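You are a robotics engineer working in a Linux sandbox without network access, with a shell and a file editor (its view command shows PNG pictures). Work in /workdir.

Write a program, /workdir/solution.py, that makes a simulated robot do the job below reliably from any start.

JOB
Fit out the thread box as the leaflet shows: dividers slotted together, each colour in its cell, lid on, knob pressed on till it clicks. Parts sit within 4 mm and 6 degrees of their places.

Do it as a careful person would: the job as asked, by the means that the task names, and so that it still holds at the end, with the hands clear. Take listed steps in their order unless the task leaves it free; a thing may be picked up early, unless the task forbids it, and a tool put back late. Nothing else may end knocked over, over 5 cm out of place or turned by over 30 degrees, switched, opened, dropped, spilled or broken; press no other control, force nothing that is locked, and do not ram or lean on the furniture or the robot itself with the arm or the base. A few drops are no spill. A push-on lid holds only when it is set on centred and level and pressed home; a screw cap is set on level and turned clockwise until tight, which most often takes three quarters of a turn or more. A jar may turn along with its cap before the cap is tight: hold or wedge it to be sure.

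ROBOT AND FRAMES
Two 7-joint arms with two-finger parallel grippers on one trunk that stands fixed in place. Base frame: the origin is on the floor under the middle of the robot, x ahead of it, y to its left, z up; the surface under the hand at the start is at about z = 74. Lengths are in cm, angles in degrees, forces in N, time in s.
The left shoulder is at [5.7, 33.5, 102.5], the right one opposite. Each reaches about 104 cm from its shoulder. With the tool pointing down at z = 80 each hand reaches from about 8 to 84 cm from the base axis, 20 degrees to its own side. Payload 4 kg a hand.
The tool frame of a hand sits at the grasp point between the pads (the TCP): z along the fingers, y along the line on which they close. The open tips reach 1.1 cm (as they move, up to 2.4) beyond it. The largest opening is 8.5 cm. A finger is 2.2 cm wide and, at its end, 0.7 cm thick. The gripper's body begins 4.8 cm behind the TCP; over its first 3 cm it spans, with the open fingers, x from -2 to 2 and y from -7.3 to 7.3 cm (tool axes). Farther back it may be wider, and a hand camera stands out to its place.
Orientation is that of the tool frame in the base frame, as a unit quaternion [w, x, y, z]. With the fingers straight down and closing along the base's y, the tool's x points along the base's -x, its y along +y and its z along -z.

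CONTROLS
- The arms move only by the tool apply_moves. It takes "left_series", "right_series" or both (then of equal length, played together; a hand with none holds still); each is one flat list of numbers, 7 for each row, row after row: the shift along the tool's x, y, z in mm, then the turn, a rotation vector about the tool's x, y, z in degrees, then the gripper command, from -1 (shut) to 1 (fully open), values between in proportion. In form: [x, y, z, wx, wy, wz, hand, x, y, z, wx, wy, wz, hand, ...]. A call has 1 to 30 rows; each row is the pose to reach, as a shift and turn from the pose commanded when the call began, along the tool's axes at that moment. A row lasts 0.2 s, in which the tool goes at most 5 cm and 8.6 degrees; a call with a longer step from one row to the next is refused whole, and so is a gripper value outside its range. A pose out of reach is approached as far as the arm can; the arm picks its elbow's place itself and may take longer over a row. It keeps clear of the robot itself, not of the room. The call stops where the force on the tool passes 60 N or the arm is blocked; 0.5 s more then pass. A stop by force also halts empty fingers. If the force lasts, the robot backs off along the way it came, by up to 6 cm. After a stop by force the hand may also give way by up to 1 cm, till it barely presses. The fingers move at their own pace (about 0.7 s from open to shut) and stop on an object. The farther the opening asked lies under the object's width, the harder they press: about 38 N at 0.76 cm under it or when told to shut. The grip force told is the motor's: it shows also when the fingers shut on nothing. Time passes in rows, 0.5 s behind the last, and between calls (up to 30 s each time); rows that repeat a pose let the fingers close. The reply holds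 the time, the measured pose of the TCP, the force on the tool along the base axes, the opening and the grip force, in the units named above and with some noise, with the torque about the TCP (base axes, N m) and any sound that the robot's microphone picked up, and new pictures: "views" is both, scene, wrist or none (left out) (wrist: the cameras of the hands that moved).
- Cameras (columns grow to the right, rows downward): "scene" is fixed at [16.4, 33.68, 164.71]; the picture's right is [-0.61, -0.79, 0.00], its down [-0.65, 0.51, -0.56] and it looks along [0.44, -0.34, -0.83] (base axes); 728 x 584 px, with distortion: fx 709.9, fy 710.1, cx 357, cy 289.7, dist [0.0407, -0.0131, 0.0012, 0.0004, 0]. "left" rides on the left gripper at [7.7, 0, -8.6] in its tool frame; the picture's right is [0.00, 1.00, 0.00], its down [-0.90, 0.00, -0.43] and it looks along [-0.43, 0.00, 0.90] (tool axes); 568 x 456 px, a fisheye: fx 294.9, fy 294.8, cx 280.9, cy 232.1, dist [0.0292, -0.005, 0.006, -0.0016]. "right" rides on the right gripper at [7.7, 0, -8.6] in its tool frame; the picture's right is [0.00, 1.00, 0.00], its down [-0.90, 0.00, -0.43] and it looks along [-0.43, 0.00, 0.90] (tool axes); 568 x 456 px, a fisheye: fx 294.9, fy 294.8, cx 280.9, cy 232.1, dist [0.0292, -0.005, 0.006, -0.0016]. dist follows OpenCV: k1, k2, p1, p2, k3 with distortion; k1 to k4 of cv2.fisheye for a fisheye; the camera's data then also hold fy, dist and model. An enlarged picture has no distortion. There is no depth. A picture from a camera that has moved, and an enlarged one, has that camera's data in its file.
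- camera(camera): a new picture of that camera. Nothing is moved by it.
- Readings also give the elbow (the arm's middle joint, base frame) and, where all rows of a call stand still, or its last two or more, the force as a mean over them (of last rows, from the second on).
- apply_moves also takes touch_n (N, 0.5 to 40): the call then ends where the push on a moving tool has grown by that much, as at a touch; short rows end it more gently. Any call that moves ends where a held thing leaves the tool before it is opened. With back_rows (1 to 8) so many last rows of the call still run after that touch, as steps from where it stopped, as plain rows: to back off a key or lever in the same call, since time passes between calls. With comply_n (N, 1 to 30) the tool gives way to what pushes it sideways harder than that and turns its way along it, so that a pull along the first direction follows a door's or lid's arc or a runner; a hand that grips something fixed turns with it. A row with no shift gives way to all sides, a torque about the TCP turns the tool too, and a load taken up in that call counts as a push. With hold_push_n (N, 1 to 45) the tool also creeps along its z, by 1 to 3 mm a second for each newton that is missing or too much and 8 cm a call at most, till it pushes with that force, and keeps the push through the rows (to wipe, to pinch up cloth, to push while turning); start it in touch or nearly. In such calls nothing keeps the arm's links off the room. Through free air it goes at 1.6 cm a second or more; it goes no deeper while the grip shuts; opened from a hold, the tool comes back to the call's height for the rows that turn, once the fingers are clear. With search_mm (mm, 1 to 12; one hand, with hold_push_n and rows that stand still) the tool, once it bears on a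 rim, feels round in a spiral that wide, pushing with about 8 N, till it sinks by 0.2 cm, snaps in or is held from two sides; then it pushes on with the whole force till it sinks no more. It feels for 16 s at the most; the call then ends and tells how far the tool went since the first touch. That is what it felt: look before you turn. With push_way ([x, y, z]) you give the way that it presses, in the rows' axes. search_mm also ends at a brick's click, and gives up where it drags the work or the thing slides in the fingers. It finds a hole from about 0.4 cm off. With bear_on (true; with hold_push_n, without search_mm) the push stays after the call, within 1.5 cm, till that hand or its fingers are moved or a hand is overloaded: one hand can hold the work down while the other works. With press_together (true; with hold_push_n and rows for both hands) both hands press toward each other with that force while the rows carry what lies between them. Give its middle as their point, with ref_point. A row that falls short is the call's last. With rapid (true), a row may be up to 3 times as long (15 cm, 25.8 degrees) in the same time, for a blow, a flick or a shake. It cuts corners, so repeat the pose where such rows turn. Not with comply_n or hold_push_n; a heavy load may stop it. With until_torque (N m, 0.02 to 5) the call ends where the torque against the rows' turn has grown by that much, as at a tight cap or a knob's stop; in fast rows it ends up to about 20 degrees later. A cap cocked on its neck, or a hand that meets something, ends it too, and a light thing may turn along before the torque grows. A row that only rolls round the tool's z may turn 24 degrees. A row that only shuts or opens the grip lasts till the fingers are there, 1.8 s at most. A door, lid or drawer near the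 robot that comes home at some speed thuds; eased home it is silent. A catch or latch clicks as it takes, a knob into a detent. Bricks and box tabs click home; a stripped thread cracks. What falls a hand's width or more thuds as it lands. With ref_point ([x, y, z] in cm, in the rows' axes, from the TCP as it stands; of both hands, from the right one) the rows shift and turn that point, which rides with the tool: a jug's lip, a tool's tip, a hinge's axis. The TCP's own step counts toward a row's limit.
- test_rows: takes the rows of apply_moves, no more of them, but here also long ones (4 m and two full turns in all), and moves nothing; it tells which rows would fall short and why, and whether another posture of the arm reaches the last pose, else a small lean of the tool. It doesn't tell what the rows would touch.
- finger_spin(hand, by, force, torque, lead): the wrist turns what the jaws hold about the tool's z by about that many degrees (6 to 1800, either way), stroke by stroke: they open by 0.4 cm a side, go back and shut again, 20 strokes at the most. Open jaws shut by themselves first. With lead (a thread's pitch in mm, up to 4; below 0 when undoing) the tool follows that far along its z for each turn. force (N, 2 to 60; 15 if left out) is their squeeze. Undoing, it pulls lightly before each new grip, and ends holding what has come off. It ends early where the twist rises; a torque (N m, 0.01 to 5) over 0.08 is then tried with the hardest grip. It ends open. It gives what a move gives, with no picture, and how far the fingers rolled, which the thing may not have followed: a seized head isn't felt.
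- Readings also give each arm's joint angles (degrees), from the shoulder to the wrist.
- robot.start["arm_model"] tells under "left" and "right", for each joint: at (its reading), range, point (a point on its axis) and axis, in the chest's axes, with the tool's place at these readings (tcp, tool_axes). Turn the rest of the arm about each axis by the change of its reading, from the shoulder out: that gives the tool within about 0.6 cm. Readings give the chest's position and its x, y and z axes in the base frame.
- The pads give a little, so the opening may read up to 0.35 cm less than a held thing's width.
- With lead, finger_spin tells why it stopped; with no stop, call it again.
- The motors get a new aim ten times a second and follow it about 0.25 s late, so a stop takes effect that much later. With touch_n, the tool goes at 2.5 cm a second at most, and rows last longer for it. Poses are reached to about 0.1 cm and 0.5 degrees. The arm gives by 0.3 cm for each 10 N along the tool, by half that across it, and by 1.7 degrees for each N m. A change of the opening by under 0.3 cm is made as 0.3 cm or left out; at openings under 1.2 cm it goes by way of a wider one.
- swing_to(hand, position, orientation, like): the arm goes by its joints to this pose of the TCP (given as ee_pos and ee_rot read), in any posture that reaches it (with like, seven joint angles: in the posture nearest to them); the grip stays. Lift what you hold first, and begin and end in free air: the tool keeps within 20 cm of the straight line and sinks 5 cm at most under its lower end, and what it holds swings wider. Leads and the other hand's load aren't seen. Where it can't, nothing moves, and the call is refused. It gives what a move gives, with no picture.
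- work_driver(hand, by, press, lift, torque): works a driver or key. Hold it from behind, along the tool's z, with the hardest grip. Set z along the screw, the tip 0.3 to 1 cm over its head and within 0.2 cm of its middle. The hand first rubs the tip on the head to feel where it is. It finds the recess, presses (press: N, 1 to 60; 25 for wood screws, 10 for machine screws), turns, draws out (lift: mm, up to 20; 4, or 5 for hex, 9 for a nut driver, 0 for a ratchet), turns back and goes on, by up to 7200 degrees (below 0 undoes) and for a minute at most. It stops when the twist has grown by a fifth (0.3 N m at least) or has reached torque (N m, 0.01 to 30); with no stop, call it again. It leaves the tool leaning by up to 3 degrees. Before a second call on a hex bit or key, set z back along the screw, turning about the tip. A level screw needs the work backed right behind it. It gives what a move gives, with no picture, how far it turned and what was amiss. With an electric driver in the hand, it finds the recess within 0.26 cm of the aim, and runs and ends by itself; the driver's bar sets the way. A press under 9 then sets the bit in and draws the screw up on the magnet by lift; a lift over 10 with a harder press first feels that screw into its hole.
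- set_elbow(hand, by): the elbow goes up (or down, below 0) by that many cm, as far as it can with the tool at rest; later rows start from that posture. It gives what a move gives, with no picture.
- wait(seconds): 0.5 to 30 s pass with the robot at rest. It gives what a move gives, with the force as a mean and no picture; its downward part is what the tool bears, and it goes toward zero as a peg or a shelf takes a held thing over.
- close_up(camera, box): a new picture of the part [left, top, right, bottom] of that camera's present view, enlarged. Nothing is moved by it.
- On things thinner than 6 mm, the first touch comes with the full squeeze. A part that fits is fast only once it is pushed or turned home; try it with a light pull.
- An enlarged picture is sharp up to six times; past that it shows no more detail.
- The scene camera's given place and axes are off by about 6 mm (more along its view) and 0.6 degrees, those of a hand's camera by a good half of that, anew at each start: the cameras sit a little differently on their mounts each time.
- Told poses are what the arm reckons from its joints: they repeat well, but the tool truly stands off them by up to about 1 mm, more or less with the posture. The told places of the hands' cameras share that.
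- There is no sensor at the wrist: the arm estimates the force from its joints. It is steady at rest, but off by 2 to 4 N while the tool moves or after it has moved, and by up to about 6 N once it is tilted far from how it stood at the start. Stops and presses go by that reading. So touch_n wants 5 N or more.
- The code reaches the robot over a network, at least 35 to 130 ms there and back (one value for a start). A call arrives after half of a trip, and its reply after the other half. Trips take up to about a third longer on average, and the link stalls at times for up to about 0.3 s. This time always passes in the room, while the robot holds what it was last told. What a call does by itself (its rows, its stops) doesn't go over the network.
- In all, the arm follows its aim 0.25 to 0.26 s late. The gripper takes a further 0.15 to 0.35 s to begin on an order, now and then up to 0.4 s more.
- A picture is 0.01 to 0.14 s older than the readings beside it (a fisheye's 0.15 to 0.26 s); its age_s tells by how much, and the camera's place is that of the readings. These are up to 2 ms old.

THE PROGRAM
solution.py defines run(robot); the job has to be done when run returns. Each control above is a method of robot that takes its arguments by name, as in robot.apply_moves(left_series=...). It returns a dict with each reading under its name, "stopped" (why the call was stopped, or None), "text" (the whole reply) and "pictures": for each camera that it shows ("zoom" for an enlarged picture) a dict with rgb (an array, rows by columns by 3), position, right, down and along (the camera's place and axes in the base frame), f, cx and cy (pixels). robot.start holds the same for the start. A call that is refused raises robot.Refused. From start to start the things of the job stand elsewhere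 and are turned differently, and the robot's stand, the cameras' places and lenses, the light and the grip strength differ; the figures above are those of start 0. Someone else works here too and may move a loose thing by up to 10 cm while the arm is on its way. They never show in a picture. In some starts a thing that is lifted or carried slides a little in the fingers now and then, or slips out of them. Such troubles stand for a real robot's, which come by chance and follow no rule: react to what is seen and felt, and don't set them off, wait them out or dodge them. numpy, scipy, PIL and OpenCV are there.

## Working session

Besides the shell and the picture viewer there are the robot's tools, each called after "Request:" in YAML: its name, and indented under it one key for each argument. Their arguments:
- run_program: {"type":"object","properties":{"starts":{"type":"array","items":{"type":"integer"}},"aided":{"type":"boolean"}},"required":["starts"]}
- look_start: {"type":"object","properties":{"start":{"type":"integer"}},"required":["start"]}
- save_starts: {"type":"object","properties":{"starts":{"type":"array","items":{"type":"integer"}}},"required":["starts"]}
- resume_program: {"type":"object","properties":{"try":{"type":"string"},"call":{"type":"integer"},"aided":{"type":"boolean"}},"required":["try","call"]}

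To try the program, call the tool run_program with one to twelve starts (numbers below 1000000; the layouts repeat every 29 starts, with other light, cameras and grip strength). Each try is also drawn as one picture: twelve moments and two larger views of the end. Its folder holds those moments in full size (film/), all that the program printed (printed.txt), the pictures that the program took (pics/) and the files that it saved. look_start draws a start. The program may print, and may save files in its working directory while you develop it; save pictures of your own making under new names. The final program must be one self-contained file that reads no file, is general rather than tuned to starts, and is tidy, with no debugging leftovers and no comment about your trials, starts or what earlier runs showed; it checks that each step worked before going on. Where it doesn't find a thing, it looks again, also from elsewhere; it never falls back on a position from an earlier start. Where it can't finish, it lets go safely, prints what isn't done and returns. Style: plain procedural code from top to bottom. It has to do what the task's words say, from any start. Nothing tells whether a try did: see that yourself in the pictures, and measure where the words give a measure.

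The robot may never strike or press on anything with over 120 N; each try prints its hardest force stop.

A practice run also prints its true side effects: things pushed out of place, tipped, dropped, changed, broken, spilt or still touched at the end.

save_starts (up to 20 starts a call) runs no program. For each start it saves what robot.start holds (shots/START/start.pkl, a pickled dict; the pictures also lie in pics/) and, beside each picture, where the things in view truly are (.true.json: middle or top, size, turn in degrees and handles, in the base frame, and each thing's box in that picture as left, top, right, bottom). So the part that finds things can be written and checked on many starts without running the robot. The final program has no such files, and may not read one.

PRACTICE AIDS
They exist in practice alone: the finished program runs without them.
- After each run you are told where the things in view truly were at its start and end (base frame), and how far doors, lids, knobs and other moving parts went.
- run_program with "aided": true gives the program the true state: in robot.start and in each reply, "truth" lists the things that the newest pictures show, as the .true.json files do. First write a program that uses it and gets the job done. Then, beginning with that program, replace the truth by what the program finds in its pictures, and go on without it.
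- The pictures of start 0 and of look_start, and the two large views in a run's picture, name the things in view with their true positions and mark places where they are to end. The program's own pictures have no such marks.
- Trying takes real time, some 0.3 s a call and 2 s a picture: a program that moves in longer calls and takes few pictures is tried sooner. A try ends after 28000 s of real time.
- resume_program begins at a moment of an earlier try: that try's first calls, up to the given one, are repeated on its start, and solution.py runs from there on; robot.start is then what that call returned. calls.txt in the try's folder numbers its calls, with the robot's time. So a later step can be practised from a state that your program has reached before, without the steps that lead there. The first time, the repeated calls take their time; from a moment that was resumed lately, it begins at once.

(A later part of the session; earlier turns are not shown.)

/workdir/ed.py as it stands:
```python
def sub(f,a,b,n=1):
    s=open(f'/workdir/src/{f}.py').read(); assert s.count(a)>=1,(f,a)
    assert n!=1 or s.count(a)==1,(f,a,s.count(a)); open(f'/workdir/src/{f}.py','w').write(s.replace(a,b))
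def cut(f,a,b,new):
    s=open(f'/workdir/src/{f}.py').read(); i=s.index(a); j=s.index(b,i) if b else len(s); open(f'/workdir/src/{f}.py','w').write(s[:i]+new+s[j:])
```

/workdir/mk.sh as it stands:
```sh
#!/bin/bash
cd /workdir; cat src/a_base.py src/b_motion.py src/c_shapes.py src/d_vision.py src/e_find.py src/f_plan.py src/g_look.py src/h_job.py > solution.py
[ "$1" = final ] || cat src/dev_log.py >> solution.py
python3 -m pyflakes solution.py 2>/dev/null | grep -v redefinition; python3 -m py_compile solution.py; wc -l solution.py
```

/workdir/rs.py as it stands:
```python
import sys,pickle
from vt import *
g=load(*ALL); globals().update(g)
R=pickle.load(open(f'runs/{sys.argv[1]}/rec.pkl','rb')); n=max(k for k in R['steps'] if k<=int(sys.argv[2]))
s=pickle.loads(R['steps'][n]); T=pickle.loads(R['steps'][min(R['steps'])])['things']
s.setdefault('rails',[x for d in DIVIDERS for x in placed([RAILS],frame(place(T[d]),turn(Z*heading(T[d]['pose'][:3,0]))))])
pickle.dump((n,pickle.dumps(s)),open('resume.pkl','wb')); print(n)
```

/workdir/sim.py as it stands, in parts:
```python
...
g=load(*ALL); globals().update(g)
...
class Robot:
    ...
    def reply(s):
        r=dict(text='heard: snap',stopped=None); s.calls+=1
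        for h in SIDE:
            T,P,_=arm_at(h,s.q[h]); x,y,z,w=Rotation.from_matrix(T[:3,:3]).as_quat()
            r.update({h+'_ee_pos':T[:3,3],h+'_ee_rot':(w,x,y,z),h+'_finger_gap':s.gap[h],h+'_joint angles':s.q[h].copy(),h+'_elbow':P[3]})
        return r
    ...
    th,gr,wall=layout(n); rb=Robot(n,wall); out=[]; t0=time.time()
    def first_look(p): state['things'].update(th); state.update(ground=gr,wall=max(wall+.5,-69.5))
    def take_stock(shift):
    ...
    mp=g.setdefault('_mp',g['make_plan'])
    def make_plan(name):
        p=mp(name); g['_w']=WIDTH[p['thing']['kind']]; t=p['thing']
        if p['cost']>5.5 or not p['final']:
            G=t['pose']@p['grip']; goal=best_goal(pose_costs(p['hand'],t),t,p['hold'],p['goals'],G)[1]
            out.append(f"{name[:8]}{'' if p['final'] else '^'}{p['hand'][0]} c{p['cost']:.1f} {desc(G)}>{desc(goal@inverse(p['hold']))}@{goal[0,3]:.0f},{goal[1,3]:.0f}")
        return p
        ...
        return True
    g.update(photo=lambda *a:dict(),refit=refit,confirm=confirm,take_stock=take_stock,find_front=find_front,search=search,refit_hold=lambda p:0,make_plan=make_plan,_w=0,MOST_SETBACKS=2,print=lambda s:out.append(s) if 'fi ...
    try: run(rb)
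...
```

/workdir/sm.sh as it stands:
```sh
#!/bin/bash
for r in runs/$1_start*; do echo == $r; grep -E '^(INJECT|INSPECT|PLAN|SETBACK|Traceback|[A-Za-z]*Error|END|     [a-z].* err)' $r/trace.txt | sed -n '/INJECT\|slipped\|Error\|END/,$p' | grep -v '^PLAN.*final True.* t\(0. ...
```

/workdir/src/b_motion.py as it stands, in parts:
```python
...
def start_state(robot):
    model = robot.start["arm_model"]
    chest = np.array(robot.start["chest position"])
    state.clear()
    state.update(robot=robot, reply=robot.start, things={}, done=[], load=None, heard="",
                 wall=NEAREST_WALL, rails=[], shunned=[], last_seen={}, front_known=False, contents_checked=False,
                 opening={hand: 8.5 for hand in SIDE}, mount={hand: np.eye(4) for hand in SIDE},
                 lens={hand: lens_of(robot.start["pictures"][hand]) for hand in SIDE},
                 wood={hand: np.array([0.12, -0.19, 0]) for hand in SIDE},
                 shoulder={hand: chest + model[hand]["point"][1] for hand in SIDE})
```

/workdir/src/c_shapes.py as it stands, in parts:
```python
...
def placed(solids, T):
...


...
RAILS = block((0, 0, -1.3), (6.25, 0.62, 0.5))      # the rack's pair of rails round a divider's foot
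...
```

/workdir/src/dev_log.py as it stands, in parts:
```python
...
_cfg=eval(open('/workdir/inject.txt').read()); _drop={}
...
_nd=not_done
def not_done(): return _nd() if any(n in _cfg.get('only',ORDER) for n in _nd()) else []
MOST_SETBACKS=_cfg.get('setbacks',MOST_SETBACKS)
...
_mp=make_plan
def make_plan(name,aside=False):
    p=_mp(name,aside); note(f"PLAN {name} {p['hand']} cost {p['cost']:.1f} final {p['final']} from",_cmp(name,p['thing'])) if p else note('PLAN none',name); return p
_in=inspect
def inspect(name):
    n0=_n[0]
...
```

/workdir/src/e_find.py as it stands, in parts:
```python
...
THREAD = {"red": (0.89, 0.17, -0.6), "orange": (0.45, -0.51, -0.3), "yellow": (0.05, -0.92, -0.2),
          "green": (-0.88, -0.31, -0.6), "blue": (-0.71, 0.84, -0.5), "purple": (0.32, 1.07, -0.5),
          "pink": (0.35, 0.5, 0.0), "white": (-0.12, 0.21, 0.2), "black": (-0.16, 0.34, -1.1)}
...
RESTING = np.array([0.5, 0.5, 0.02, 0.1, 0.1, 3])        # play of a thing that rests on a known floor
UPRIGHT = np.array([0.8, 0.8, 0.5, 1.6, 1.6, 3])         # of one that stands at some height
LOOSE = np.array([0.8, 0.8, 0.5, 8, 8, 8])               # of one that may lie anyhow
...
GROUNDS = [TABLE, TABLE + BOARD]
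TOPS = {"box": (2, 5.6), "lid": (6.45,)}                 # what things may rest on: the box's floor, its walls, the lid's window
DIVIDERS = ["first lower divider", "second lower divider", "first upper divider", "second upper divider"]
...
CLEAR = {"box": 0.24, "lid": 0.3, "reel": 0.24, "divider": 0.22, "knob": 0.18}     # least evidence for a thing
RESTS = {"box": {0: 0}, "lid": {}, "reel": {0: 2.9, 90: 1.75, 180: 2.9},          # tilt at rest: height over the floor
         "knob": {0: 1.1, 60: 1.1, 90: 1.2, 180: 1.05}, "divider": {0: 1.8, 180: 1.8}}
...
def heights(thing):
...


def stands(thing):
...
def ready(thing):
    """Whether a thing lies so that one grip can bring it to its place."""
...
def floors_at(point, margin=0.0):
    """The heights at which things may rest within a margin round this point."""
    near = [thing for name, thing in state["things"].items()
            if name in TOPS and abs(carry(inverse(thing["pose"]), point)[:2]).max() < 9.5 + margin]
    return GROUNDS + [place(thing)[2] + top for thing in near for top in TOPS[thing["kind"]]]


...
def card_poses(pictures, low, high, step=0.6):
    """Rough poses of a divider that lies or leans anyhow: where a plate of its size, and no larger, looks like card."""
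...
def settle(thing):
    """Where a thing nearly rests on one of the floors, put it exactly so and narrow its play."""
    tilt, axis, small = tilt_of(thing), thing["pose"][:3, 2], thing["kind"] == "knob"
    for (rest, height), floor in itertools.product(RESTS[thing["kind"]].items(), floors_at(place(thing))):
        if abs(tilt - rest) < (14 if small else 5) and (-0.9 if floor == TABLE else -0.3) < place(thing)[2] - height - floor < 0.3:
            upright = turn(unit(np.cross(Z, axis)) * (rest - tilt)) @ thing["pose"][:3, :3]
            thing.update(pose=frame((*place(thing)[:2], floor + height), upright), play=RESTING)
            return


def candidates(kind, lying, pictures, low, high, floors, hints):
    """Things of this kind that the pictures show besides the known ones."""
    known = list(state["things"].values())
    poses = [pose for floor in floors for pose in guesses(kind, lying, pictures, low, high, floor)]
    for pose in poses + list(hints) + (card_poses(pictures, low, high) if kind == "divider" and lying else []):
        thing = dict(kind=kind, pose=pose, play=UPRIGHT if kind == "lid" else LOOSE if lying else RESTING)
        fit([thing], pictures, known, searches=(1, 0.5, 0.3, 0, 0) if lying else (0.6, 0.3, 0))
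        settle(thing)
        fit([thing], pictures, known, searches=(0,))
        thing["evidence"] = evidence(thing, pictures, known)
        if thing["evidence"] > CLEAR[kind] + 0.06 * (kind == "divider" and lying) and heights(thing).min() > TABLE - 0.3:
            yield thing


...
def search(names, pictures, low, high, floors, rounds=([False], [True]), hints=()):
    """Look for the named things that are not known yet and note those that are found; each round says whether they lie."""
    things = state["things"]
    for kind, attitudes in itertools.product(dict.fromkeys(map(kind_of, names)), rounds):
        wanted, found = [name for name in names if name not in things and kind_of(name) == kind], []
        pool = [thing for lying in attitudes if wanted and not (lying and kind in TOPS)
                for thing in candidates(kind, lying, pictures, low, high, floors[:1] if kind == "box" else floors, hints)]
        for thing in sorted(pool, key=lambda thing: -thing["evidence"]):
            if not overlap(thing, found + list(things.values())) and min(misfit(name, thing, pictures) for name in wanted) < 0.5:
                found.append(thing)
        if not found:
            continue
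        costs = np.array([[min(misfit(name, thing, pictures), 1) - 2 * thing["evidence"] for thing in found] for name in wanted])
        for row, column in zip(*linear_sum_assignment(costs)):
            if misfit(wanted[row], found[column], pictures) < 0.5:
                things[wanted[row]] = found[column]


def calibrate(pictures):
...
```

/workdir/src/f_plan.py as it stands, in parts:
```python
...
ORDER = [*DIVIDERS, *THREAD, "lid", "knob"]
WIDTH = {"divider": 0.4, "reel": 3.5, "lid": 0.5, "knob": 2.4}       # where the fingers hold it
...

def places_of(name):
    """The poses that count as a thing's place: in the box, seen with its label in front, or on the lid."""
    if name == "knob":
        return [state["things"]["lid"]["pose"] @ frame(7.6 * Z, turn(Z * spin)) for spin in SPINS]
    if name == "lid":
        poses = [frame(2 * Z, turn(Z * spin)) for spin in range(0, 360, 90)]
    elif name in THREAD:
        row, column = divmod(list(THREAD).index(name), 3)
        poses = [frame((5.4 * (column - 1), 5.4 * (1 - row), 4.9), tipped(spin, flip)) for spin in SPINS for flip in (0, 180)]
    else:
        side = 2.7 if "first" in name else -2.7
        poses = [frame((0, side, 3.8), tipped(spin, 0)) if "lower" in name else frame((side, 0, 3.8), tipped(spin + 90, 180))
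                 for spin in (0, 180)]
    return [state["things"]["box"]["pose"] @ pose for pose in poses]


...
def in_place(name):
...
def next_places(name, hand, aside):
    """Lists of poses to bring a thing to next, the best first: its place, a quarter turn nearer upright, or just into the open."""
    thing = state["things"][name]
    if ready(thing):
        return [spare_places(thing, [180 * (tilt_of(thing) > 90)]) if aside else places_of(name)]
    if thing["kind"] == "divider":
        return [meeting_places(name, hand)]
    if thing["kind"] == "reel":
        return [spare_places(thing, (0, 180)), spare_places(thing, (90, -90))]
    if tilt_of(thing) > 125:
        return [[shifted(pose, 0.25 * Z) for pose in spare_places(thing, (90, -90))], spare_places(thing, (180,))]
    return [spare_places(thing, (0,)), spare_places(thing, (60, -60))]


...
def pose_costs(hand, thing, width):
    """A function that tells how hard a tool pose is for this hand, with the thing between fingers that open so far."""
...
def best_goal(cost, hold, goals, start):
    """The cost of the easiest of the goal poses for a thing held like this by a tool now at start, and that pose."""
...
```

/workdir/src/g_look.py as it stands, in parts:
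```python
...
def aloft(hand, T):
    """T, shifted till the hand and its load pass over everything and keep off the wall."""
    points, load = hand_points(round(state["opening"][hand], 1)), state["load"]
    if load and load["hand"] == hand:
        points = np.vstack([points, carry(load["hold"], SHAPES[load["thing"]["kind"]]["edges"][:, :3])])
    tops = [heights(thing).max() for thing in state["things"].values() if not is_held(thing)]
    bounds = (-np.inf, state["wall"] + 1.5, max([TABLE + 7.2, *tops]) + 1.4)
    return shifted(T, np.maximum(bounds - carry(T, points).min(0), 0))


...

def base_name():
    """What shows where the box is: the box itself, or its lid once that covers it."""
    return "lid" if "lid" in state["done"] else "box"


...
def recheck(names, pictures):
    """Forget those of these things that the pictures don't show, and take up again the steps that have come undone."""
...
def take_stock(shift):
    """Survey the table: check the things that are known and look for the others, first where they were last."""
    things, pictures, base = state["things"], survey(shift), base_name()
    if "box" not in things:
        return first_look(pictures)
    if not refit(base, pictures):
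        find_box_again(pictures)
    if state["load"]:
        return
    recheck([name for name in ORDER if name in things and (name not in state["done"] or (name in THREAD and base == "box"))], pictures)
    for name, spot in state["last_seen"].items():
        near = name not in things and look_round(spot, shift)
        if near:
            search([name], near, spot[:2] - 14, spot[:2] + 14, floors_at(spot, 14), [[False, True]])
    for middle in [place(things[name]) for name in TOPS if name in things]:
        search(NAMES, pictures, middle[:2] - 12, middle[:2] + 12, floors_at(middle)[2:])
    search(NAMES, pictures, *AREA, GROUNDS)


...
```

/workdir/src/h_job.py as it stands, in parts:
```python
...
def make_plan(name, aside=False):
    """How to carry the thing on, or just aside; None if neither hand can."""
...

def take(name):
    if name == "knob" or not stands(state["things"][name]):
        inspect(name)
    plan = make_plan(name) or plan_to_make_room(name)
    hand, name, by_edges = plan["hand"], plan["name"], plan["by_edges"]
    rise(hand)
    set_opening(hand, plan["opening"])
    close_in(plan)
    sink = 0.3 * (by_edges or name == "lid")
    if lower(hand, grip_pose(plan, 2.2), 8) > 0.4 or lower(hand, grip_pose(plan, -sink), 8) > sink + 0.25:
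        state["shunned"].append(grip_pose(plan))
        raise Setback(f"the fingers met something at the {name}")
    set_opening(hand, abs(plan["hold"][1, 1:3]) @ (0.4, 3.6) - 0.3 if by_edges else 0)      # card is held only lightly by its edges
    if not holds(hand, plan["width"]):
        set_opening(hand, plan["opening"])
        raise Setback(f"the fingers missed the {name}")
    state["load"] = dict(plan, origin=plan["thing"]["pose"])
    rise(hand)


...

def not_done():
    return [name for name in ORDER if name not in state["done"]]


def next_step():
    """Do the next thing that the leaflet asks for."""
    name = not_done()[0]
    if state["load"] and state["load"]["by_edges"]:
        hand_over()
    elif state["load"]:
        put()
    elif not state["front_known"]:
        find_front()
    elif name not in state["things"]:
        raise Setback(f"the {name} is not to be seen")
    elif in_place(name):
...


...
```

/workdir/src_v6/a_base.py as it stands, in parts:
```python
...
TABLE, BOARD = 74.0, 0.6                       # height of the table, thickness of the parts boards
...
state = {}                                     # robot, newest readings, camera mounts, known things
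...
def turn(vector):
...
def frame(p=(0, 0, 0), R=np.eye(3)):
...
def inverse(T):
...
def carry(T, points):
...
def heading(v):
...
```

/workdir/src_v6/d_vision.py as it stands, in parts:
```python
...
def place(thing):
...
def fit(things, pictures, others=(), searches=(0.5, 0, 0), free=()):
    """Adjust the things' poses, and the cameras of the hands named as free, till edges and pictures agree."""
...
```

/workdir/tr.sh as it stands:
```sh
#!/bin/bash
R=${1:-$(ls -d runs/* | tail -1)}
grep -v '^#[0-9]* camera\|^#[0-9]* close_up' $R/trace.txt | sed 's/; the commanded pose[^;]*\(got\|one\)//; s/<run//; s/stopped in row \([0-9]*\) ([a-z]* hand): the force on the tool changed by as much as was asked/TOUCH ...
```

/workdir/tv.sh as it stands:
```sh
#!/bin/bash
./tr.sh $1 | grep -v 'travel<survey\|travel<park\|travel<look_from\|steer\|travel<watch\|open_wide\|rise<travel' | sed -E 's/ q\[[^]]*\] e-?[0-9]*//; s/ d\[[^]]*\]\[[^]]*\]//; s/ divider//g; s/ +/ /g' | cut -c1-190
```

```bash
cd /workdir; export OMP_NUM_THREADS=1; python3 - <<'E'
from ed import *
sub('e_find','''    for pose in poses + list(hints) + (card_poses(pictures, low, high) if kind == "divider" and lying else []):
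        thing = dict(kind=kind, pose=pose, play=UPRIGHT if kind == "lid" else LOOSE if lying else RESTING)
        fit([thing], pictures, known, searches=(1, 0.5, 0.3, 0, 0) if lying else (0.6, 0.3, 0))
''','''    if lying and kind in ("divider", "lid"):
        poses += (card_poses if kind == "divider" else lid_poses)(pictures, low, high)
    searches = (2.5, 2, 1.5) * (kind == "lid") + (1, 0.5, 0.3, 0, 0) if lying else (0.6, 0.3, 0)
    for pose in poses + list(hints):
        thing = dict(kind=kind, pose=pose, play=LOOSE if lying else UPRIGHT if kind == "lid" else RESTING)
        fit([thing], pictures, known, searches)
''')
sub('e_find','not (lying and kind in TOPS)','not (lying and kind == "box")')
sub('e_find','''    for (rest, height), floor in itertools.product(RESTS''','''    if thing["kind"] == "lid" and tilt < 4:
        thing["play"] = UPRIGHT
    for (rest, height), floor in itertools.product(RESTS''')
sub('e_find','''                things[wanted[row]] = found[column]
''','''                things[wanted[row]] = found[column]
                state["first_seen"].setdefault(wanted[row], found[column]["pose"])
''')
sub('b_motion','last_seen={},','first_seen={}, last_seen={},')
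sub('f_plan','''    if ready(thing):
        return [spare''','''    if name == "lid" and aside:
        return [[state["first_seen"][name] @ frame(R=turn(Z * spin)) for spin in range(0, 360, 90)]]
    if ready(thing):
        return [spare''')
sub('g_look','''    bounds = (-np.inf, state["wall"] + 1.5, max([TABLE + 7.2, *tops]) + 1.4)
''','''    tops.append(TABLE + (7.2 if "lid" in state["things"] else 17))      # a lid that isn't known may lean on the box
    bounds = (-np.inf, state["wall"] + 1.5, max(tops) + 1.4)
''')
sub('g_look','''def base_name():''','''def lid_over_box():
    things = state["things"]
    return "lid" in things and abs(carry(inverse(things["box"]["pose"]), place(things["lid"]))[:2]).max() < 18


def base_name():''')
sub('g_look','''    recheck([name for name in ORDER if name in things and (name not in state["done"] or (name in THREAD and base == "box"))], pictures)
''','''    recheck([name for name in not_done() if name in things], pictures)
    if "lid" in things and not lid_over_box():
        recheck([name for name in state["done"] if name in THREAD], pictures)
    state["contents_checked"] = False
''')
sub('h_job','''def not_done():
    return [name for name in ORDER if name not in state["done"]]


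''','')
sub('f_plan','''def places_of(name):''','''def not_done():
    return [name for name in ORDER if name not in state["done"]]


def places_of(name):''')
sub('h_job','''def take(name):''','''def take(name, aside=False):''')
sub('h_job','plan = make_plan(name) or','plan = make_plan(name, aside) or')
sub('h_job','''    elif name not in state["things"]:
''','''    elif name != "knob" and lid_over_box() and not in_place("lid"):
        state["contents_checked"] = False
        take("lid", aside=True)
    elif name not in state["things"]:
''')
sub('dev_log',"def not_done(): return _nd() if any(n in _cfg.get('only',ORDER) for n in _nd()) else []","def not_done(): return _nd() if any(n in _cfg.get('only',ORDER) for n in _nd()) or _sys._getframe(1).f_code.co_name not in('work','finish') else []")
E
sed -i "s/^pickle.dump/s.setdefault('first_seen',{k:t['pose'] for k,t in T.items()})\npickle.dump/" rs.py
./mk.sh; python3 rs.py 023_start163 508; cat > inject.txt <<'E'
dict(only=['lid'],setbacks=3,drop=['lid'],rows=(13,14))
E
```

```text
1905 solution.py
508
```

Request:
resume_program:
  try: "023_start163"
  call: 508
  aided: true

```text
start 163: the program ran to its end; ended at 1501 s after 164 calls; force stops 0; side effects: none; picture: runs/028_start163/film.png
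truly, at the start (base frame, cm): thread box middle [68.3, 3.2, 76.8], turned -88.0 degrees; slotted divider middle [69.9, 33.2, 76.4], turned -90.0 degrees; slotted divider middle [73.7, 33.2, 76.4], turned -90.0 degrees; slotted divider middle [77.5, 33.2, 76.4], turned -90.0 degrees; slotted divider middle [81.3, 33.2, 76.4], turned -90.0 degrees; red reel middle [54.2, 40.4, 77.5], turned 161.0 degrees; orange reel middle [65.0, 45.0, 77.5], turned -68.0 degrees; yellow reel middle [52.9, 16.8, 76.9], turned -88.0 degrees; green reel middle [55.8, -31.5, 77.5], turned -143.0 degrees; blue reel middle [62.2, 19.9, 77.5], turned -131.0 degrees; purple reel middle [54.5, -19.6, 77.5], turned -45.0 degrees; pink reel middle [65.3, 28.3, 77.5], turned 34.0 degrees; white reel middle [52.8, 28.1, 77.5], turned 151.0 degrees; black reel middle [64.6, 37.6, 77.5], turned -91.0 degrees; window lid middle [69.8, -26.3, 78.2], turned 86.0 degrees; lid knob middle [60.8, -12.0, 75.7], turned 68.0 degrees
truly, at the end (base frame, cm): thread box middle [67.7, 3.7, 76.8], turned -89.0 degrees; slotted divider middle [70.3, 3.8, 77.8], turned -88.0 degrees; slotted divider middle [64.9, 3.6, 77.8], turned -89.0 degrees; slotted divider middle [67.7, 1.0, 77.8], turned -178.0 degrees; slotted divider middle [67.5, 6.4, 77.8], turned -177.0 degrees; red reel middle [72.9, 9.2, 78.9], turned 164.0 degrees; orange reel middle [73.0, 3.8, 78.9], turned -66.0 degrees; yellow reel middle [73.3, -1.5, 78.9], turned 97.0 degrees; green reel middle [67.5, 9.1, 78.9], turned -170.0 degrees; blue reel middle [67.7, 3.7, 78.9], turned -129.0 degrees; purple reel middle [67.8, -1.7, 78.9], turned -43.0 degrees; pink reel middle [62.2, 8.9, 78.9], turned 41.0 degrees; white reel middle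 [62.2, 3.7, 78.9], turned 154.0 degrees; black reel middle [62.4, -1.9, 78.9], turned -89.0 degrees; window lid middle [67.6, 3.8, 79.6], turned 92.0 degrees; lid knob middle [60.4, -7.5, 75.1], turned -48.0 degrees
Setback: the lid slipped out of the fingers.
Setback: the right arm can't get where it should.
Setback: the right arm can't get where it should.
The thread box is fitted out.
```

```bash
cd /workdir; ./tv.sh | sed -n '/INJECT/,$p' | grep -v 'confirm True True' | head -70
```

```text
INJECT lid
#520 t1092 travel<put r n9 p[68.02, 1.67, 92.25] y31p5r-0 F[-0.9, 2.5, 0.1] g1.4/0 
#521 t1094 travel<put r n4 p[68.03, 1.58, 92.23] y31p5r-0 F[-0.9, 2.3, 0.6] g0.0/26 
SETBACK the lid slipped out of the fingers
 refit [526, 528, 530] FAILED ev0.02 moved0.00 knob [ 60.87 -11.94 75.7 ] y-0.2 t0.0 | err[ 0.47 -4.44 0.6 ] y-48.0 t180
STOCK [] missing; wall -54.5
 lid [67.79 -5.88 81.57] y-0.3 t24.1 | err[-0.11 0.12 -0.03] y89.0 t24 ev0.48
 knob [71.02 5.63 85.8 ] y-179.7 t51.6 | err[10.62 13.13 10.7 ] y-48.0 t180 ev0.25
STEP at 576
INSPECT 576 lid [67.95 -6.13 81.67] y-0.4 t23.9 | err[ 0.05 -0.13 0.07] y89.0 t24 ev0.54
PLAN lid right cost 0.1 final False from lid [67.95 -6.13 81.67] y-0.4 t23.9 | err[ 0.05 -0.13 0.07] y89.0 t24
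#586 t1300 set_opening<take r n4 p[65.28, -13.05, 94.71] y-105p-15r0 F[-0.5, 0.3, -0.5] g1.47/0 
#587 t1304 travel<close_in r n21 p[67.9, -8.18, 92.11] y-0p0r-24 F[0.5, 0.7, 1.5] g1.47/0 
 refit [588] OK ev0.58 moved0.12 lid [68.02 -6.04 81.71] y-0.6 t23.9 | err[ 0.12 -0.04 0.11] y89.0 t24
#589 t1307 lower<close_in r n10 {'touch_n': 8} p[67.96, -9.24, 88.63] y-0p0r-24 F[0.8, 0.6, 0.4] g1.47/0 
 refit [590] OK ev0.54 moved0.10 lid [67.98 -6.09 81.68] y-0.5 t23.6 | err[ 0.08 -0.09 0.08] y89.0 t24
#591 t1308 lower<take r n1 {'touch_n': 8} p[67.97, -9.05, 88.56] y-0p-0r-23 F[0.5, 0.6, 0.6] g1.47/0 
#592 t1310 lower<take r n8 {'touch_n': 8} p[67.93, -8.11, 86.4] y-1p0r-24 F[-0.9, 0.9, 2.2] g1.47/0 
#593 t1312 set_opening<take r n4 p[67.88, -7.95, 86.46] y-1p0r-24 F[-0.5, 1.5, 4.1] g0.49/28 
#594 t1315 rise<take r n12 p[67.97, -8.07, 100.37] y-1p0r-24 F[-0.4, 1.1, -1.2] g0.49/28 
STEP at 594
#595 t1317 travel<put r n7 p[69.87, -26.3, 97.64] y-4p0r-0 F[1.0, 0.8, -0.1] g0.49/28 
 hold [596, 597] ev0.31>0.45 before err[ 0.09 -0.1 0.07] y86.0 t0 after lid [ 69.93 -26.15 92.41] y-3.9 t1.3 | err[0.13 0.05 0.11] y86.0 t0
#598 t1324 lower<set_down r n30 {'touch_n': 8} p[69.89, -26.53, 86.44] y-4p0r-1 F[0.1, 0.0, -0.1] g0.49/29 
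#599 t1325 lower<set_down r n5 {'touch_n': 8} p[69.81, -26.64, 85.07] y-4p1r-1 F[-0.1, 1.1, -1.1] g0.49/28 
#600 t1327 lower<set_down r n5 {'touch_n': 10} p[69.92, -26.51, 83.56] y-4p1r-1 F[-1.1, 0.3, 2.0] g0.49/28 
#601 t1329 set_opening<put r n4 p[69.88, -26.56, 83.49] y-4p1r-1 F[-1.4, -0.3, 0.2] g3.46/0 
#602 t1331 rise<put r n7 p[69.87, -26.57, 91.08] y-4p1r-1 F[-0.4, 0.2, -0.5] g3.46/0 
 refit [603, 604] OK ev0.51 moved0.33 lid [ 69.86 -26.42 78.1 ] y-4.3 t0.3 | err[-0.04 0.08 -0.1 ] y86.0 t0
STEP at 604
 refit [609, 611] OK ev0.37 moved0.15 box [67.53 3.79 76.8 ] y-88.3 t0.0 | err[-0.17 0.09 0. ] y-89.0 t0
 refit [609, 611] OK ev0.42 moved0.12 red [72.71 9.28 78.9 ] y136.7 t0.0 | err[-0.19 0.08 0. ] y164.0 t0
 refit [609, 611] OK ev0.42 moved0.09 orange [72.88 3.91 78.9 ] y121.7 t0.0 | err[-0.12 0.11 0. ] y-66.0 t0
 refit [609, 611] OK ev0.45 moved0.14 yellow [73.15 -1.47 78.9 ] y-133.3 t0.0 | err[-0.15 0.03 0. ] y97.0 t0
 refit [609, 611] OK ev0.38 moved0.11 green [67.47 9.15 78.9 ] y-163.3 t0.0 | err[-0.03 0.05 0. ] y-170.0 t180
 refit [609, 611] OK ev0.42 moved0.11 blue [67.6 3.69 78.9 ] y-133.3 t0.0 | err[-0.1 -0.01 0. ] y-129.0 t0
 refit [609, 611] OK ev0.44 moved0.03 purple [67.66 -1.66 78.9 ] y136.7 t0.0 | err[-0.14 0.04 0. ] y-43.0 t0
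 refit [609, 611] OK ev0.31 moved0.02 pink [62.1 8.95 78.9 ] y1.7 t0.0 | err[-0.1 0.05 0. ] y41.0 t0
 refit [609, 611] OK ev0.32 moved0.03 white [62.1 3.69 78.9 ] y-133.3 t0.0 | err[-0.1 -0.01 0. ] y154.0 t0
 refit [609, 611] OK ev0.46 moved0.06 black [62.29 -1.94 78.9 ] y136.7 t0.0 | err[-0.11 -0.04 0. ] y-89.0 t0
STEP at 611
PLAN lid right cost 2.2 final True from lid [ 69.86 -26.42 78.1 ] y-4.3 t0.3 | err[-0.04 0.08 -0.1 ] y86.0 t0 OLD
#614 t1365 set_opening<take r n4 p[53.22, -15.65, 100.46] y-120p-30r-0 F[-1.0, 0.5, 0.5] g1.47/0 
#615 t1372 travel<close_in r n28 p[70.17, -26.35, 91.15] y11p5r-1 F[-0.9, 1.1, 0.9] g1.47/0 
 refit [616] OK ev0.59 moved0.27 lid [ 69.98 -26.49 78.33] y-4.5 t0.3 | err[0.08 0.01 0.13] y86.0 t0
#617 t1375 lower<close_in r n15 {'touch_n': 8} p[70.25, -26.35, 86.13] y11p5r0 F[1.8, 1.8, 0.4] g1.47/0 
 refit [618] OK ev0.57 moved0.03 lid [ 69.97 -26.49 78.35] y-4.4 t0.6 | err[0.07 0.01 0.15] y86.0 t0
#619 t1376 lower<take r n1 {'touch_n': 8} p[70.25, -26.35, 85.9] y10p5r1 F[1.0, 1.4, 0.8] g1.47/0 
#620 t1378 lower<take r n7 {'touch_n': 8} p[70.32, -26.41, 83.55] y10p5r1 F[1.0, -0.3, 2.7] g1.47/0 
#621 t1380 set_opening<take r n4 p[70.33, -26.38, 83.6] y10p5r1 F[1.3, 0.2, 3.0] g0.49/29 
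#622 t1383 rise<take r n12 p[70.28, -26.4, 97.59] y10p5r1 F[0.0, -1.6, -0.6] g0.49/28 
STEP at 622
#628 t1393 travel<put r n8 p[68.25, -1.14, 97.59] y16p5r-0 F[1.3, -1.4, -0.9] g0.49/28 
SETBACK the right arm can't get where it should
STOCK [] missing; wall -54.5
 knob [71.01 5.63 85.8 ] y-179.6 t51.6 | err[10.61 13.13 10.7 ] y-48.0 t180 ev0.25
STEP at 643
#645 t1436 travel<put r n15 p[67.47, 3.44, 97.77] y17p5r-0 F[-1.4, -0.4, -2.7] g0.49/28 
SETBACK the right arm can't get where it should
STOCK [] missing; wall -54.5
 knob [70.99 5.63 85.8 ] y-179.6 t51.6 | err[10.59 13.13 10.7 ] y-48.0 t180 ev0.25
STEP at 660
#662 t1478 travel<put r n15 p[67.61, 3.18, 97.64] y16p5r0 F[-2.6, 1.1, -0.8] g0.49/28 
 refit [663, 664] OK ev0.42 moved0.05 box [67.7 3.85 76.8 ] y-88.4 t0.0 | err[-0. 0.15 0. ] y-89.0 t0
 hold [663, 664] ev0.30>0.54 before err[ 0.14 0. -0.02] y91.0 t1 after lid [67.31 3.19 92.26] y1.5 t1.0 | err[ 0.11 0.09 -0.04] y91.0 t1
#665 t1484 lower<set_down r n24 {'touch_n': 8} p[68.1, 3.79, 89.37] y16p4r-0 F[0.2, 0.4, -0.5] g0.49/28 
#666 t1487 lower<set_down r n13 {'touch_n': 10} p[68.11, 3.9, 85.0] y16p4r0 F[-2.4, 1.2, 1.3] g0.49/28 
#667 t1489 set_opening<put r n4 p[68.09, 3.88, 84.81] y16p4r0 F[-1.7, 1.0, 0.8] g3.46/0 
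#668 t1491 rise<put r n6 p[68.08, 3.96, 91.11] y16p4r0 F[-0.1, 1.1, 1.4] g3.46/0 
 refit [669, 670] OK ev0.62 moved0.14 lid [67.71 3.8 79.72] y1.7 t0.2 | err[ 0.11 -0. 0.12] y92.0 t0
```

```bash
cd /workdir; export OMP_NUM_THREADS=1; python3 - <<'E'
from ed import *
sub('e_find','''if name in TOPS and abs(carry''','''if name in TOPS and stands(thing) and abs(carry''')
sub('e_find','''        if thing["evidence"] > CLEAR[kind] + 0.06 * (kind == "divider" and lying) and heights(thing).min() > TABLE - 0.3:
''','''        doubt = 0.06 * (kind == "divider" and lying) + 0.1 * (kind == "knob" and thing["play"] is LOOSE)
        if thing["evidence"] > CLEAR[kind] + doubt and heights(thing).min() > TABLE - 0.3:
''')
E
./mk.sh; cat > inject.txt <<'E'
dict(setbacks=4,drop=['lid','knob'],rows=(11,12))
E
```

```text
1906 solution.py
```

Request:
resume_program:
  try: "023_start163"
  call: 508
  aided: true

```text
start 163: the program ran to its end; ended at 1663 s after 241 calls; force stops 0; side effects: none; picture: runs/029_start163/film.png
truly, at the start (base frame, cm): thread box middle [68.3, 3.2, 76.8], turned -88.0 degrees; slotted divider middle [69.9, 33.2, 76.4], turned -90.0 degrees; slotted divider middle [73.7, 33.2, 76.4], turned -90.0 degrees; slotted divider middle [77.5, 33.2, 76.4], turned -90.0 degrees; slotted divider middle [81.3, 33.2, 76.4], turned -90.0 degrees; red reel middle [54.2, 40.4, 77.5], turned 161.0 degrees; orange reel middle [65.0, 45.0, 77.5], turned -68.0 degrees; yellow reel middle [52.9, 16.8, 76.9], turned -88.0 degrees; green reel middle [55.8, -31.5, 77.5], turned -143.0 degrees; blue reel middle [62.2, 19.9, 77.5], turned -131.0 degrees; purple reel middle [54.5, -19.6, 77.5], turned -45.0 degrees; pink reel middle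 [65.3, 28.3, 77.5], turned 34.0 degrees; white reel middle [52.8, 28.1, 77.5], turned 151.0 degrees; black reel middle [64.6, 37.6, 77.5], turned -91.0 degrees; window lid middle [69.8, -26.3, 78.2], turned 86.0 degrees; lid knob middle [60.8, -12.0, 75.7], turned 68.0 degrees
truly, at the end (base frame, cm): thread box middle [67.7, 3.7, 76.8], turned -89.0 degrees; slotted divider middle [70.3, 3.8, 77.8], turned -89.0 degrees; slotted divider middle [64.9, 3.6, 77.8], turned -89.0 degrees; slotted divider middle [67.7, 1.0, 77.8], turned -178.0 degrees; slotted divider middle [67.5, 6.5, 77.8], turned -177.0 degrees; red reel middle [72.9, 9.2, 78.9], turned 164.0 degrees; orange reel middle [73.0, 3.8, 78.9], turned -67.0 degrees; yellow reel middle [73.3, -1.5, 78.9], turned 97.0 degrees; green reel middle [67.5, 9.1, 78.9], turned -170.0 degrees; blue reel middle [67.7, 3.7, 78.9], turned -129.0 degrees; purple reel middle [67.8, -1.7, 78.9], turned -43.0 degrees; pink reel middle [62.2, 8.9, 78.9], turned 41.0 degrees; white reel middle [62.2, 3.7, 78.9], turned 154.0 degrees; black reel middle [62.4, -1.9, 78.9], turned -89.0 degrees; window lid middle [67.6, 3.7, 79.6], turned 92.0 degrees; lid knob middle [67.6, 3.7, 83.6], turned 177.0 degrees
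Setback: the lid slipped out of the fingers.
Setback: the knob is not to be seen.
Setback: the knob slipped out of the fingers.
The thread box is fitted out.
```

```bash
cd /workdir; cat > inject.txt <<'E'
dict(setbacks=4,drop=['lid','knob'],rows=(15,16))
E
```

```text
(no output)
```

Request:
resume_program:
  try: "023_start163"
  call: 508
  aided: true

```text
start 163: the program ran to its end; ended at 1690 s after 252 calls; force stops 0; side effects: none; picture: runs/030_start163/film.png
truly, at the start (base frame, cm): thread box middle [68.3, 3.2, 76.8], turned -88.0 degrees; slotted divider middle [69.9, 33.2, 76.4], turned -90.0 degrees; slotted divider middle [73.7, 33.2, 76.4], turned -90.0 degrees; slotted divider middle [77.5, 33.2, 76.4], turned -90.0 degrees; slotted divider middle [81.3, 33.2, 76.4], turned -90.0 degrees; red reel middle [54.2, 40.4, 77.5], turned 161.0 degrees; orange reel middle [65.0, 45.0, 77.5], turned -68.0 degrees; yellow reel middle [52.9, 16.8, 76.9], turned -88.0 degrees; green reel middle [55.8, -31.5, 77.5], turned -143.0 degrees; blue reel middle [62.2, 19.9, 77.5], turned -131.0 degrees; purple reel middle [54.5, -19.6, 77.5], turned -45.0 degrees; pink reel middle [65.3, 28.3, 77.5], turned 34.0 degrees; white reel middle [52.8, 28.1, 77.5], turned 151.0 degrees; black reel middle [64.6, 37.6, 77.5], turned -91.0 degrees; window lid middle [69.8, -26.3, 78.2], turned 86.0 degrees; lid knob middle [60.8, -12.0, 75.7], turned 68.0 degrees
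truly, at the end (base frame, cm): 
Setback: the lid slipped out of the fingers.
Setback: the knob slipped out of the fingers.
The thread box is fitted out.
```

```bash
cd /workdir; ./sm.sh 029; ./sm.sh 030
```

```text
== runs/029_start163
INJECT lid
PLAN lid right cost 2.2 final True [ 67.96 -16.98 78.25] y7.0 t0.4 | err[ 0.16 -0.08 0.05] y97.0 t0 OLD
SETBACK the knob is not to be seen
INSPECT 640 knob [ 60.91 -12.03 75.69] y-0.0 t0.0 | err[ 0.11 -0.03 -0.01] y68.0 t0 ev0.43
INJECT knob
INSPECT 699 knob [65.85 0.06 83.23] y0.1 t7.1 | err[ 0.05 -0.04 -0.17] y71.0 t0 ev0.37
PLAN knob right cost 2.3 final True [65.85 0.06 83.23] y0.1 t7.1 | err[ 0.05 -0.04 -0.17] y71.0 t0
END 545 s 124 cpu
== runs/030_start163
INJECT lid
 lid [67.82 -2.42 80.65] y1.2 t16.1 | err[-0.08 0.08 -0.05] y91.0 t16 ev0.52
INSPECT 580 lid [67.97 -2.55 80.83] y1.2 t15.9 | err[ 0.07 -0.05 0.13] y91.0 t16 ev0.59
PLAN lid right cost 0.2 final False [67.97 -2.55 80.83] y1.2 t15.9 | err[ 0.07 -0.05 0.13] y91.0 t16
PLAN lid right cost 2.2 final True [ 69.85 -26.33 78.17] y-4.6 t0.3
INSPECT 634 knob [ 60.89 -12.13 75.7 ] y0.0 t0.0 ev0.48
PLAN knob right cost 1.0 final True [ 60.89 -12.13 75.7 ] y0.0 t0.0
INJECT knob
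INSPECT 694 knob [67.4 4.67 83.81] y-1.3 t19.8 ev0.37
PLAN knob left cost 1.3 final False [67.4 4.67 83.81] y-1.3 t19.8
INSPECT 721 knob [43.89 3.84 75.1 ] y59.9 t0.0 | err[-0.01 0.04 -0. ] y65.0 t0 ev0.48
END 490 s 86 cpu
```

```bash
cd /workdir; export OMP_NUM_THREADS=1; python3 - <<'E'
from ed import *
sub('e_find','"lid": (6.45,)}                 #','"lid": (6.35,)}                 #')
s=open('sim.py').read()
s=s.replace("h+'_elbow':P[3]})","h+'_elbow':P[3],h+'_grasp_force':20})")
s=s.replace("def first_look(p): state['things'].update(th); state.update(ground=gr,wall=max(wall+.5,-69.5))","def first_look(p): state['things'].update(th); state.update(ground=gr,wall=max(wall+.5,-69.5),rails=[x for d in DIVIDERS for x in placed([RAILS],frame(place(th[d]),turn(Z*heading(th[d]['pose'][:3,0]))))])")
s=s.replace("""    def make_plan(name):
        p=mp(name); g['_w']=WIDTH[p['thing']['kind']]; t=p['thing']""","""    def make_plan(name,aside=False):
        p=mp(name,aside)
        if not p: out.append('NOPLAN '+name); return p
        g['_w']=p['width']; t=p['thing']""")
s=s.replace("best_goal(pose_costs(p['hand'],t),t,p['hold'],p['goals'],G)","best_goal(pose_costs(p['hand'],t,p['width']),p['hold'],p['goals'],G)")
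s=s.replace("photo=lambda *a:dict(),","photo=lambda *a:dict(),check_contents=lambda:state.update(contents_checked=True),")
open('sim.py','w').write(s)
E
./mk.sh; (python3 sim.py $(seq 0 2 28) > s1.txt 2>&1 &  python3 sim.py $(seq 1 2 27) > s2.txt 2>&1; wait); sort -n s1.txt s2.txt | cut -c1-420
```

```text
1906 solution.py
0 30s w-65 room20.6 rows2095 sw1 dev0.9 q[ 67  69  39 129  40  84 123]  | 
1 27s w-70 room23.8 rows2269 sw3 dev0.9 q[ 66  78  58 129  47  93 145] pink^l c2.3 y-0p-30>y-120p60@38,12 | 
2 33s w-55 room10.7 rows2755 sw5 dev0.3 q[ 68  77  65 129  61  96 138] purple^r c0.7 y85p0>y90p-0@44,-28; purple^r c3.2 y90p-30>y-90p60@44,-28; white^l c2.1 y6p-30>y-120p60@52,26 | 
3 28s w-50 room10.7 rows2305 sw6 dev0.4 q[ 72  74  64 129  58  99 143] second ul c6.6 y90p-5>y79p-5@74,9; purple^r c3.3 y2p-30>y-90p61@48,-30 | 
4 36s w-50 room13.0 rows2553 sw4 dev0.8 q[ 68  73  59 130  49  89 155] red^l c0.4 y-1p0>y-0p0@38,16; red^l c2.2 y-0p-30>y-150p60@38,-4 | 
5 32s w-60 room16.6 rows2517 sw3 dev0.3 q[ 77  74  64 129  60  92 148] yellow^l c2.3 y-5p-30>y-150p60@40,2; green^r c2.8 y89p-30>y-90p60@38,-18 | 
6 33s w-65 room20.3 rows2370 sw2 dev0.3 q[ 95  73  70 129  47  89 136] green^r c2.6 y85p-30>y-60p60@38,-12 | 
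7 33s w-65 room19.6 rows2426 sw2 dev0.3 q[ 67  76  59 129  61  86 137] knob^r c2.0 y-106p30>y-90p-30@44,-24 | 
8 29s w-60 room13.3 rows2149 sw1 dev0.8 q[ 67  70  55 129  43  83 115]  | 
9 32s w-55 room13.5 rows2398 sw1 dev0.5 q[ 67  75  62 129  50  88 120] purple^r c4.6 y94p-30>y-90p60@50,-44 | 
10 32s w-50 room11.8 rows2068 sw1 dev0.5 q[ 68  72  63 129  51  90 134]  | 
11 34s w-55 room11.0 rows2073 sw2 dev0.2 q[ 67  76  67 129  60  88 116]  | 
12 28s w-65 room20.7 rows2062 sw1 dev0.3 q[ 67  72  67 129  61  87 115]  | 
13 34s w-50 room16.4 rows2172 sw0 dev0.0 q[ 68  65  50 129  44  85 119]  | 
14 28s w-65 room16.8 rows2342 sw2 dev0.3 q[ 67  79  63 129  61  87 129] red^l c3.2 y-5p-30>y-120p60@40,14 | 
15 32s w-55 room17.0 rows2099 sw2 dev0.1 q[ 67  70  58 129  48  89 122]  | 
16 30s w-55 room12.6 rows2199 sw3 dev0.5 q[ 67  71  66 129  69  87 158] blue^l c1.8 y-72p-0>y-120p42@40,2 | 
17 26s w-50 room16.4 rows2124 sw2 dev0.6 q[ 74  75  75 129  73  91 113]  | 
18 37s w-50 room11.7 rows2086 sw0 dev0.0 q[ 67  70  48 129  42  90 127]  | 
19 27s w-65 room13.4 rows2330 sw3 dev0.9 q[ 67  77  62 129  45  97 127] second ul c5.9 y-90p14>y3p15@72,-4; white^l c2.1 y0p-30>y-120p61@52,20 | 
20 28s w-55 room13.0 rows2313 sw3 dev0.4 q[ 67  75  60 129  69  86 120] blue^l c2.1 y-56p-0>y-120p41@46,2 | 
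21 27s w-65 room13.7 rows2724 sw4 dev0.9 q[ 99  79  54 129  80  98 136] second ul c6.0 y-90p14>y6p15@66,-11; orange^l c3.8 y-0p-30>y-150p60@44,8; blue^l c0.7 y-95p0>y-90p0@42,-2; blue^l c2.0 y90p-30>y30p60@42,-12 | 
22 28s w-50 room14.1 rows2336 sw3 dev0.9 q[ 67  79  56 129  42  84 133] red^l c3.6 y4p-30>y-120p61@44,24 | 
23 28s w-60 room15.5 rows2305 sw3 dev0.9 q[ 75  72  53 129  49  90 130] blue^l c2.8 y-105p-30>y-120p59@44,-14 | 
24 28s w-60 room20.2 rows2358 sw2 dev0.3 q[ 67  71  57 129  47  88 146] yellow^l c2.3 y-3p-30>y-90p60@42,38 | 
25 31s w-55 room11.3 rows2267 sw2 dev0.2 q[ 67  71  55 129  45  91 146] black^l c2.3 y2p-30>y-90p60@42,38 | 
26 33s w-55 room12.4 rows2591 sw3 dev0.3 q[ 67  75  65 129  51  86 131] red^l c0.5 y-1p-0>y-0p-0@38,14; red^l c2.1 y-0p-30>y-150p60@38,-6 | 
27 40s w-60 room14.6 rows3229 sw2 dev0.4 q[ 88  74  78 129  51  90 145] red^l c3.8 y-3p-30>y-90p60@38,44; green^r c2.7 y0p-30>y-60p60@38,-8; knob^r c4.8 y30p-30>y-90p60@44,-24; knob^r c1.5 y90p0>y90p-30@38,-16; knob^r c2.0 y-90p-15>y120p45@38,-6 | 
28 29s w-65 room12.7 rows2148 sw1 dev0.8 q[ 67  73  52 129  41  85 118]  | 
```

```bash
cd /workdir; cat > inject.txt <<'E'
dict(drop=ORDER,rows=(6,18),setbacks=14,p=.35,seed=2)
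E
```

```text
(no output)
```

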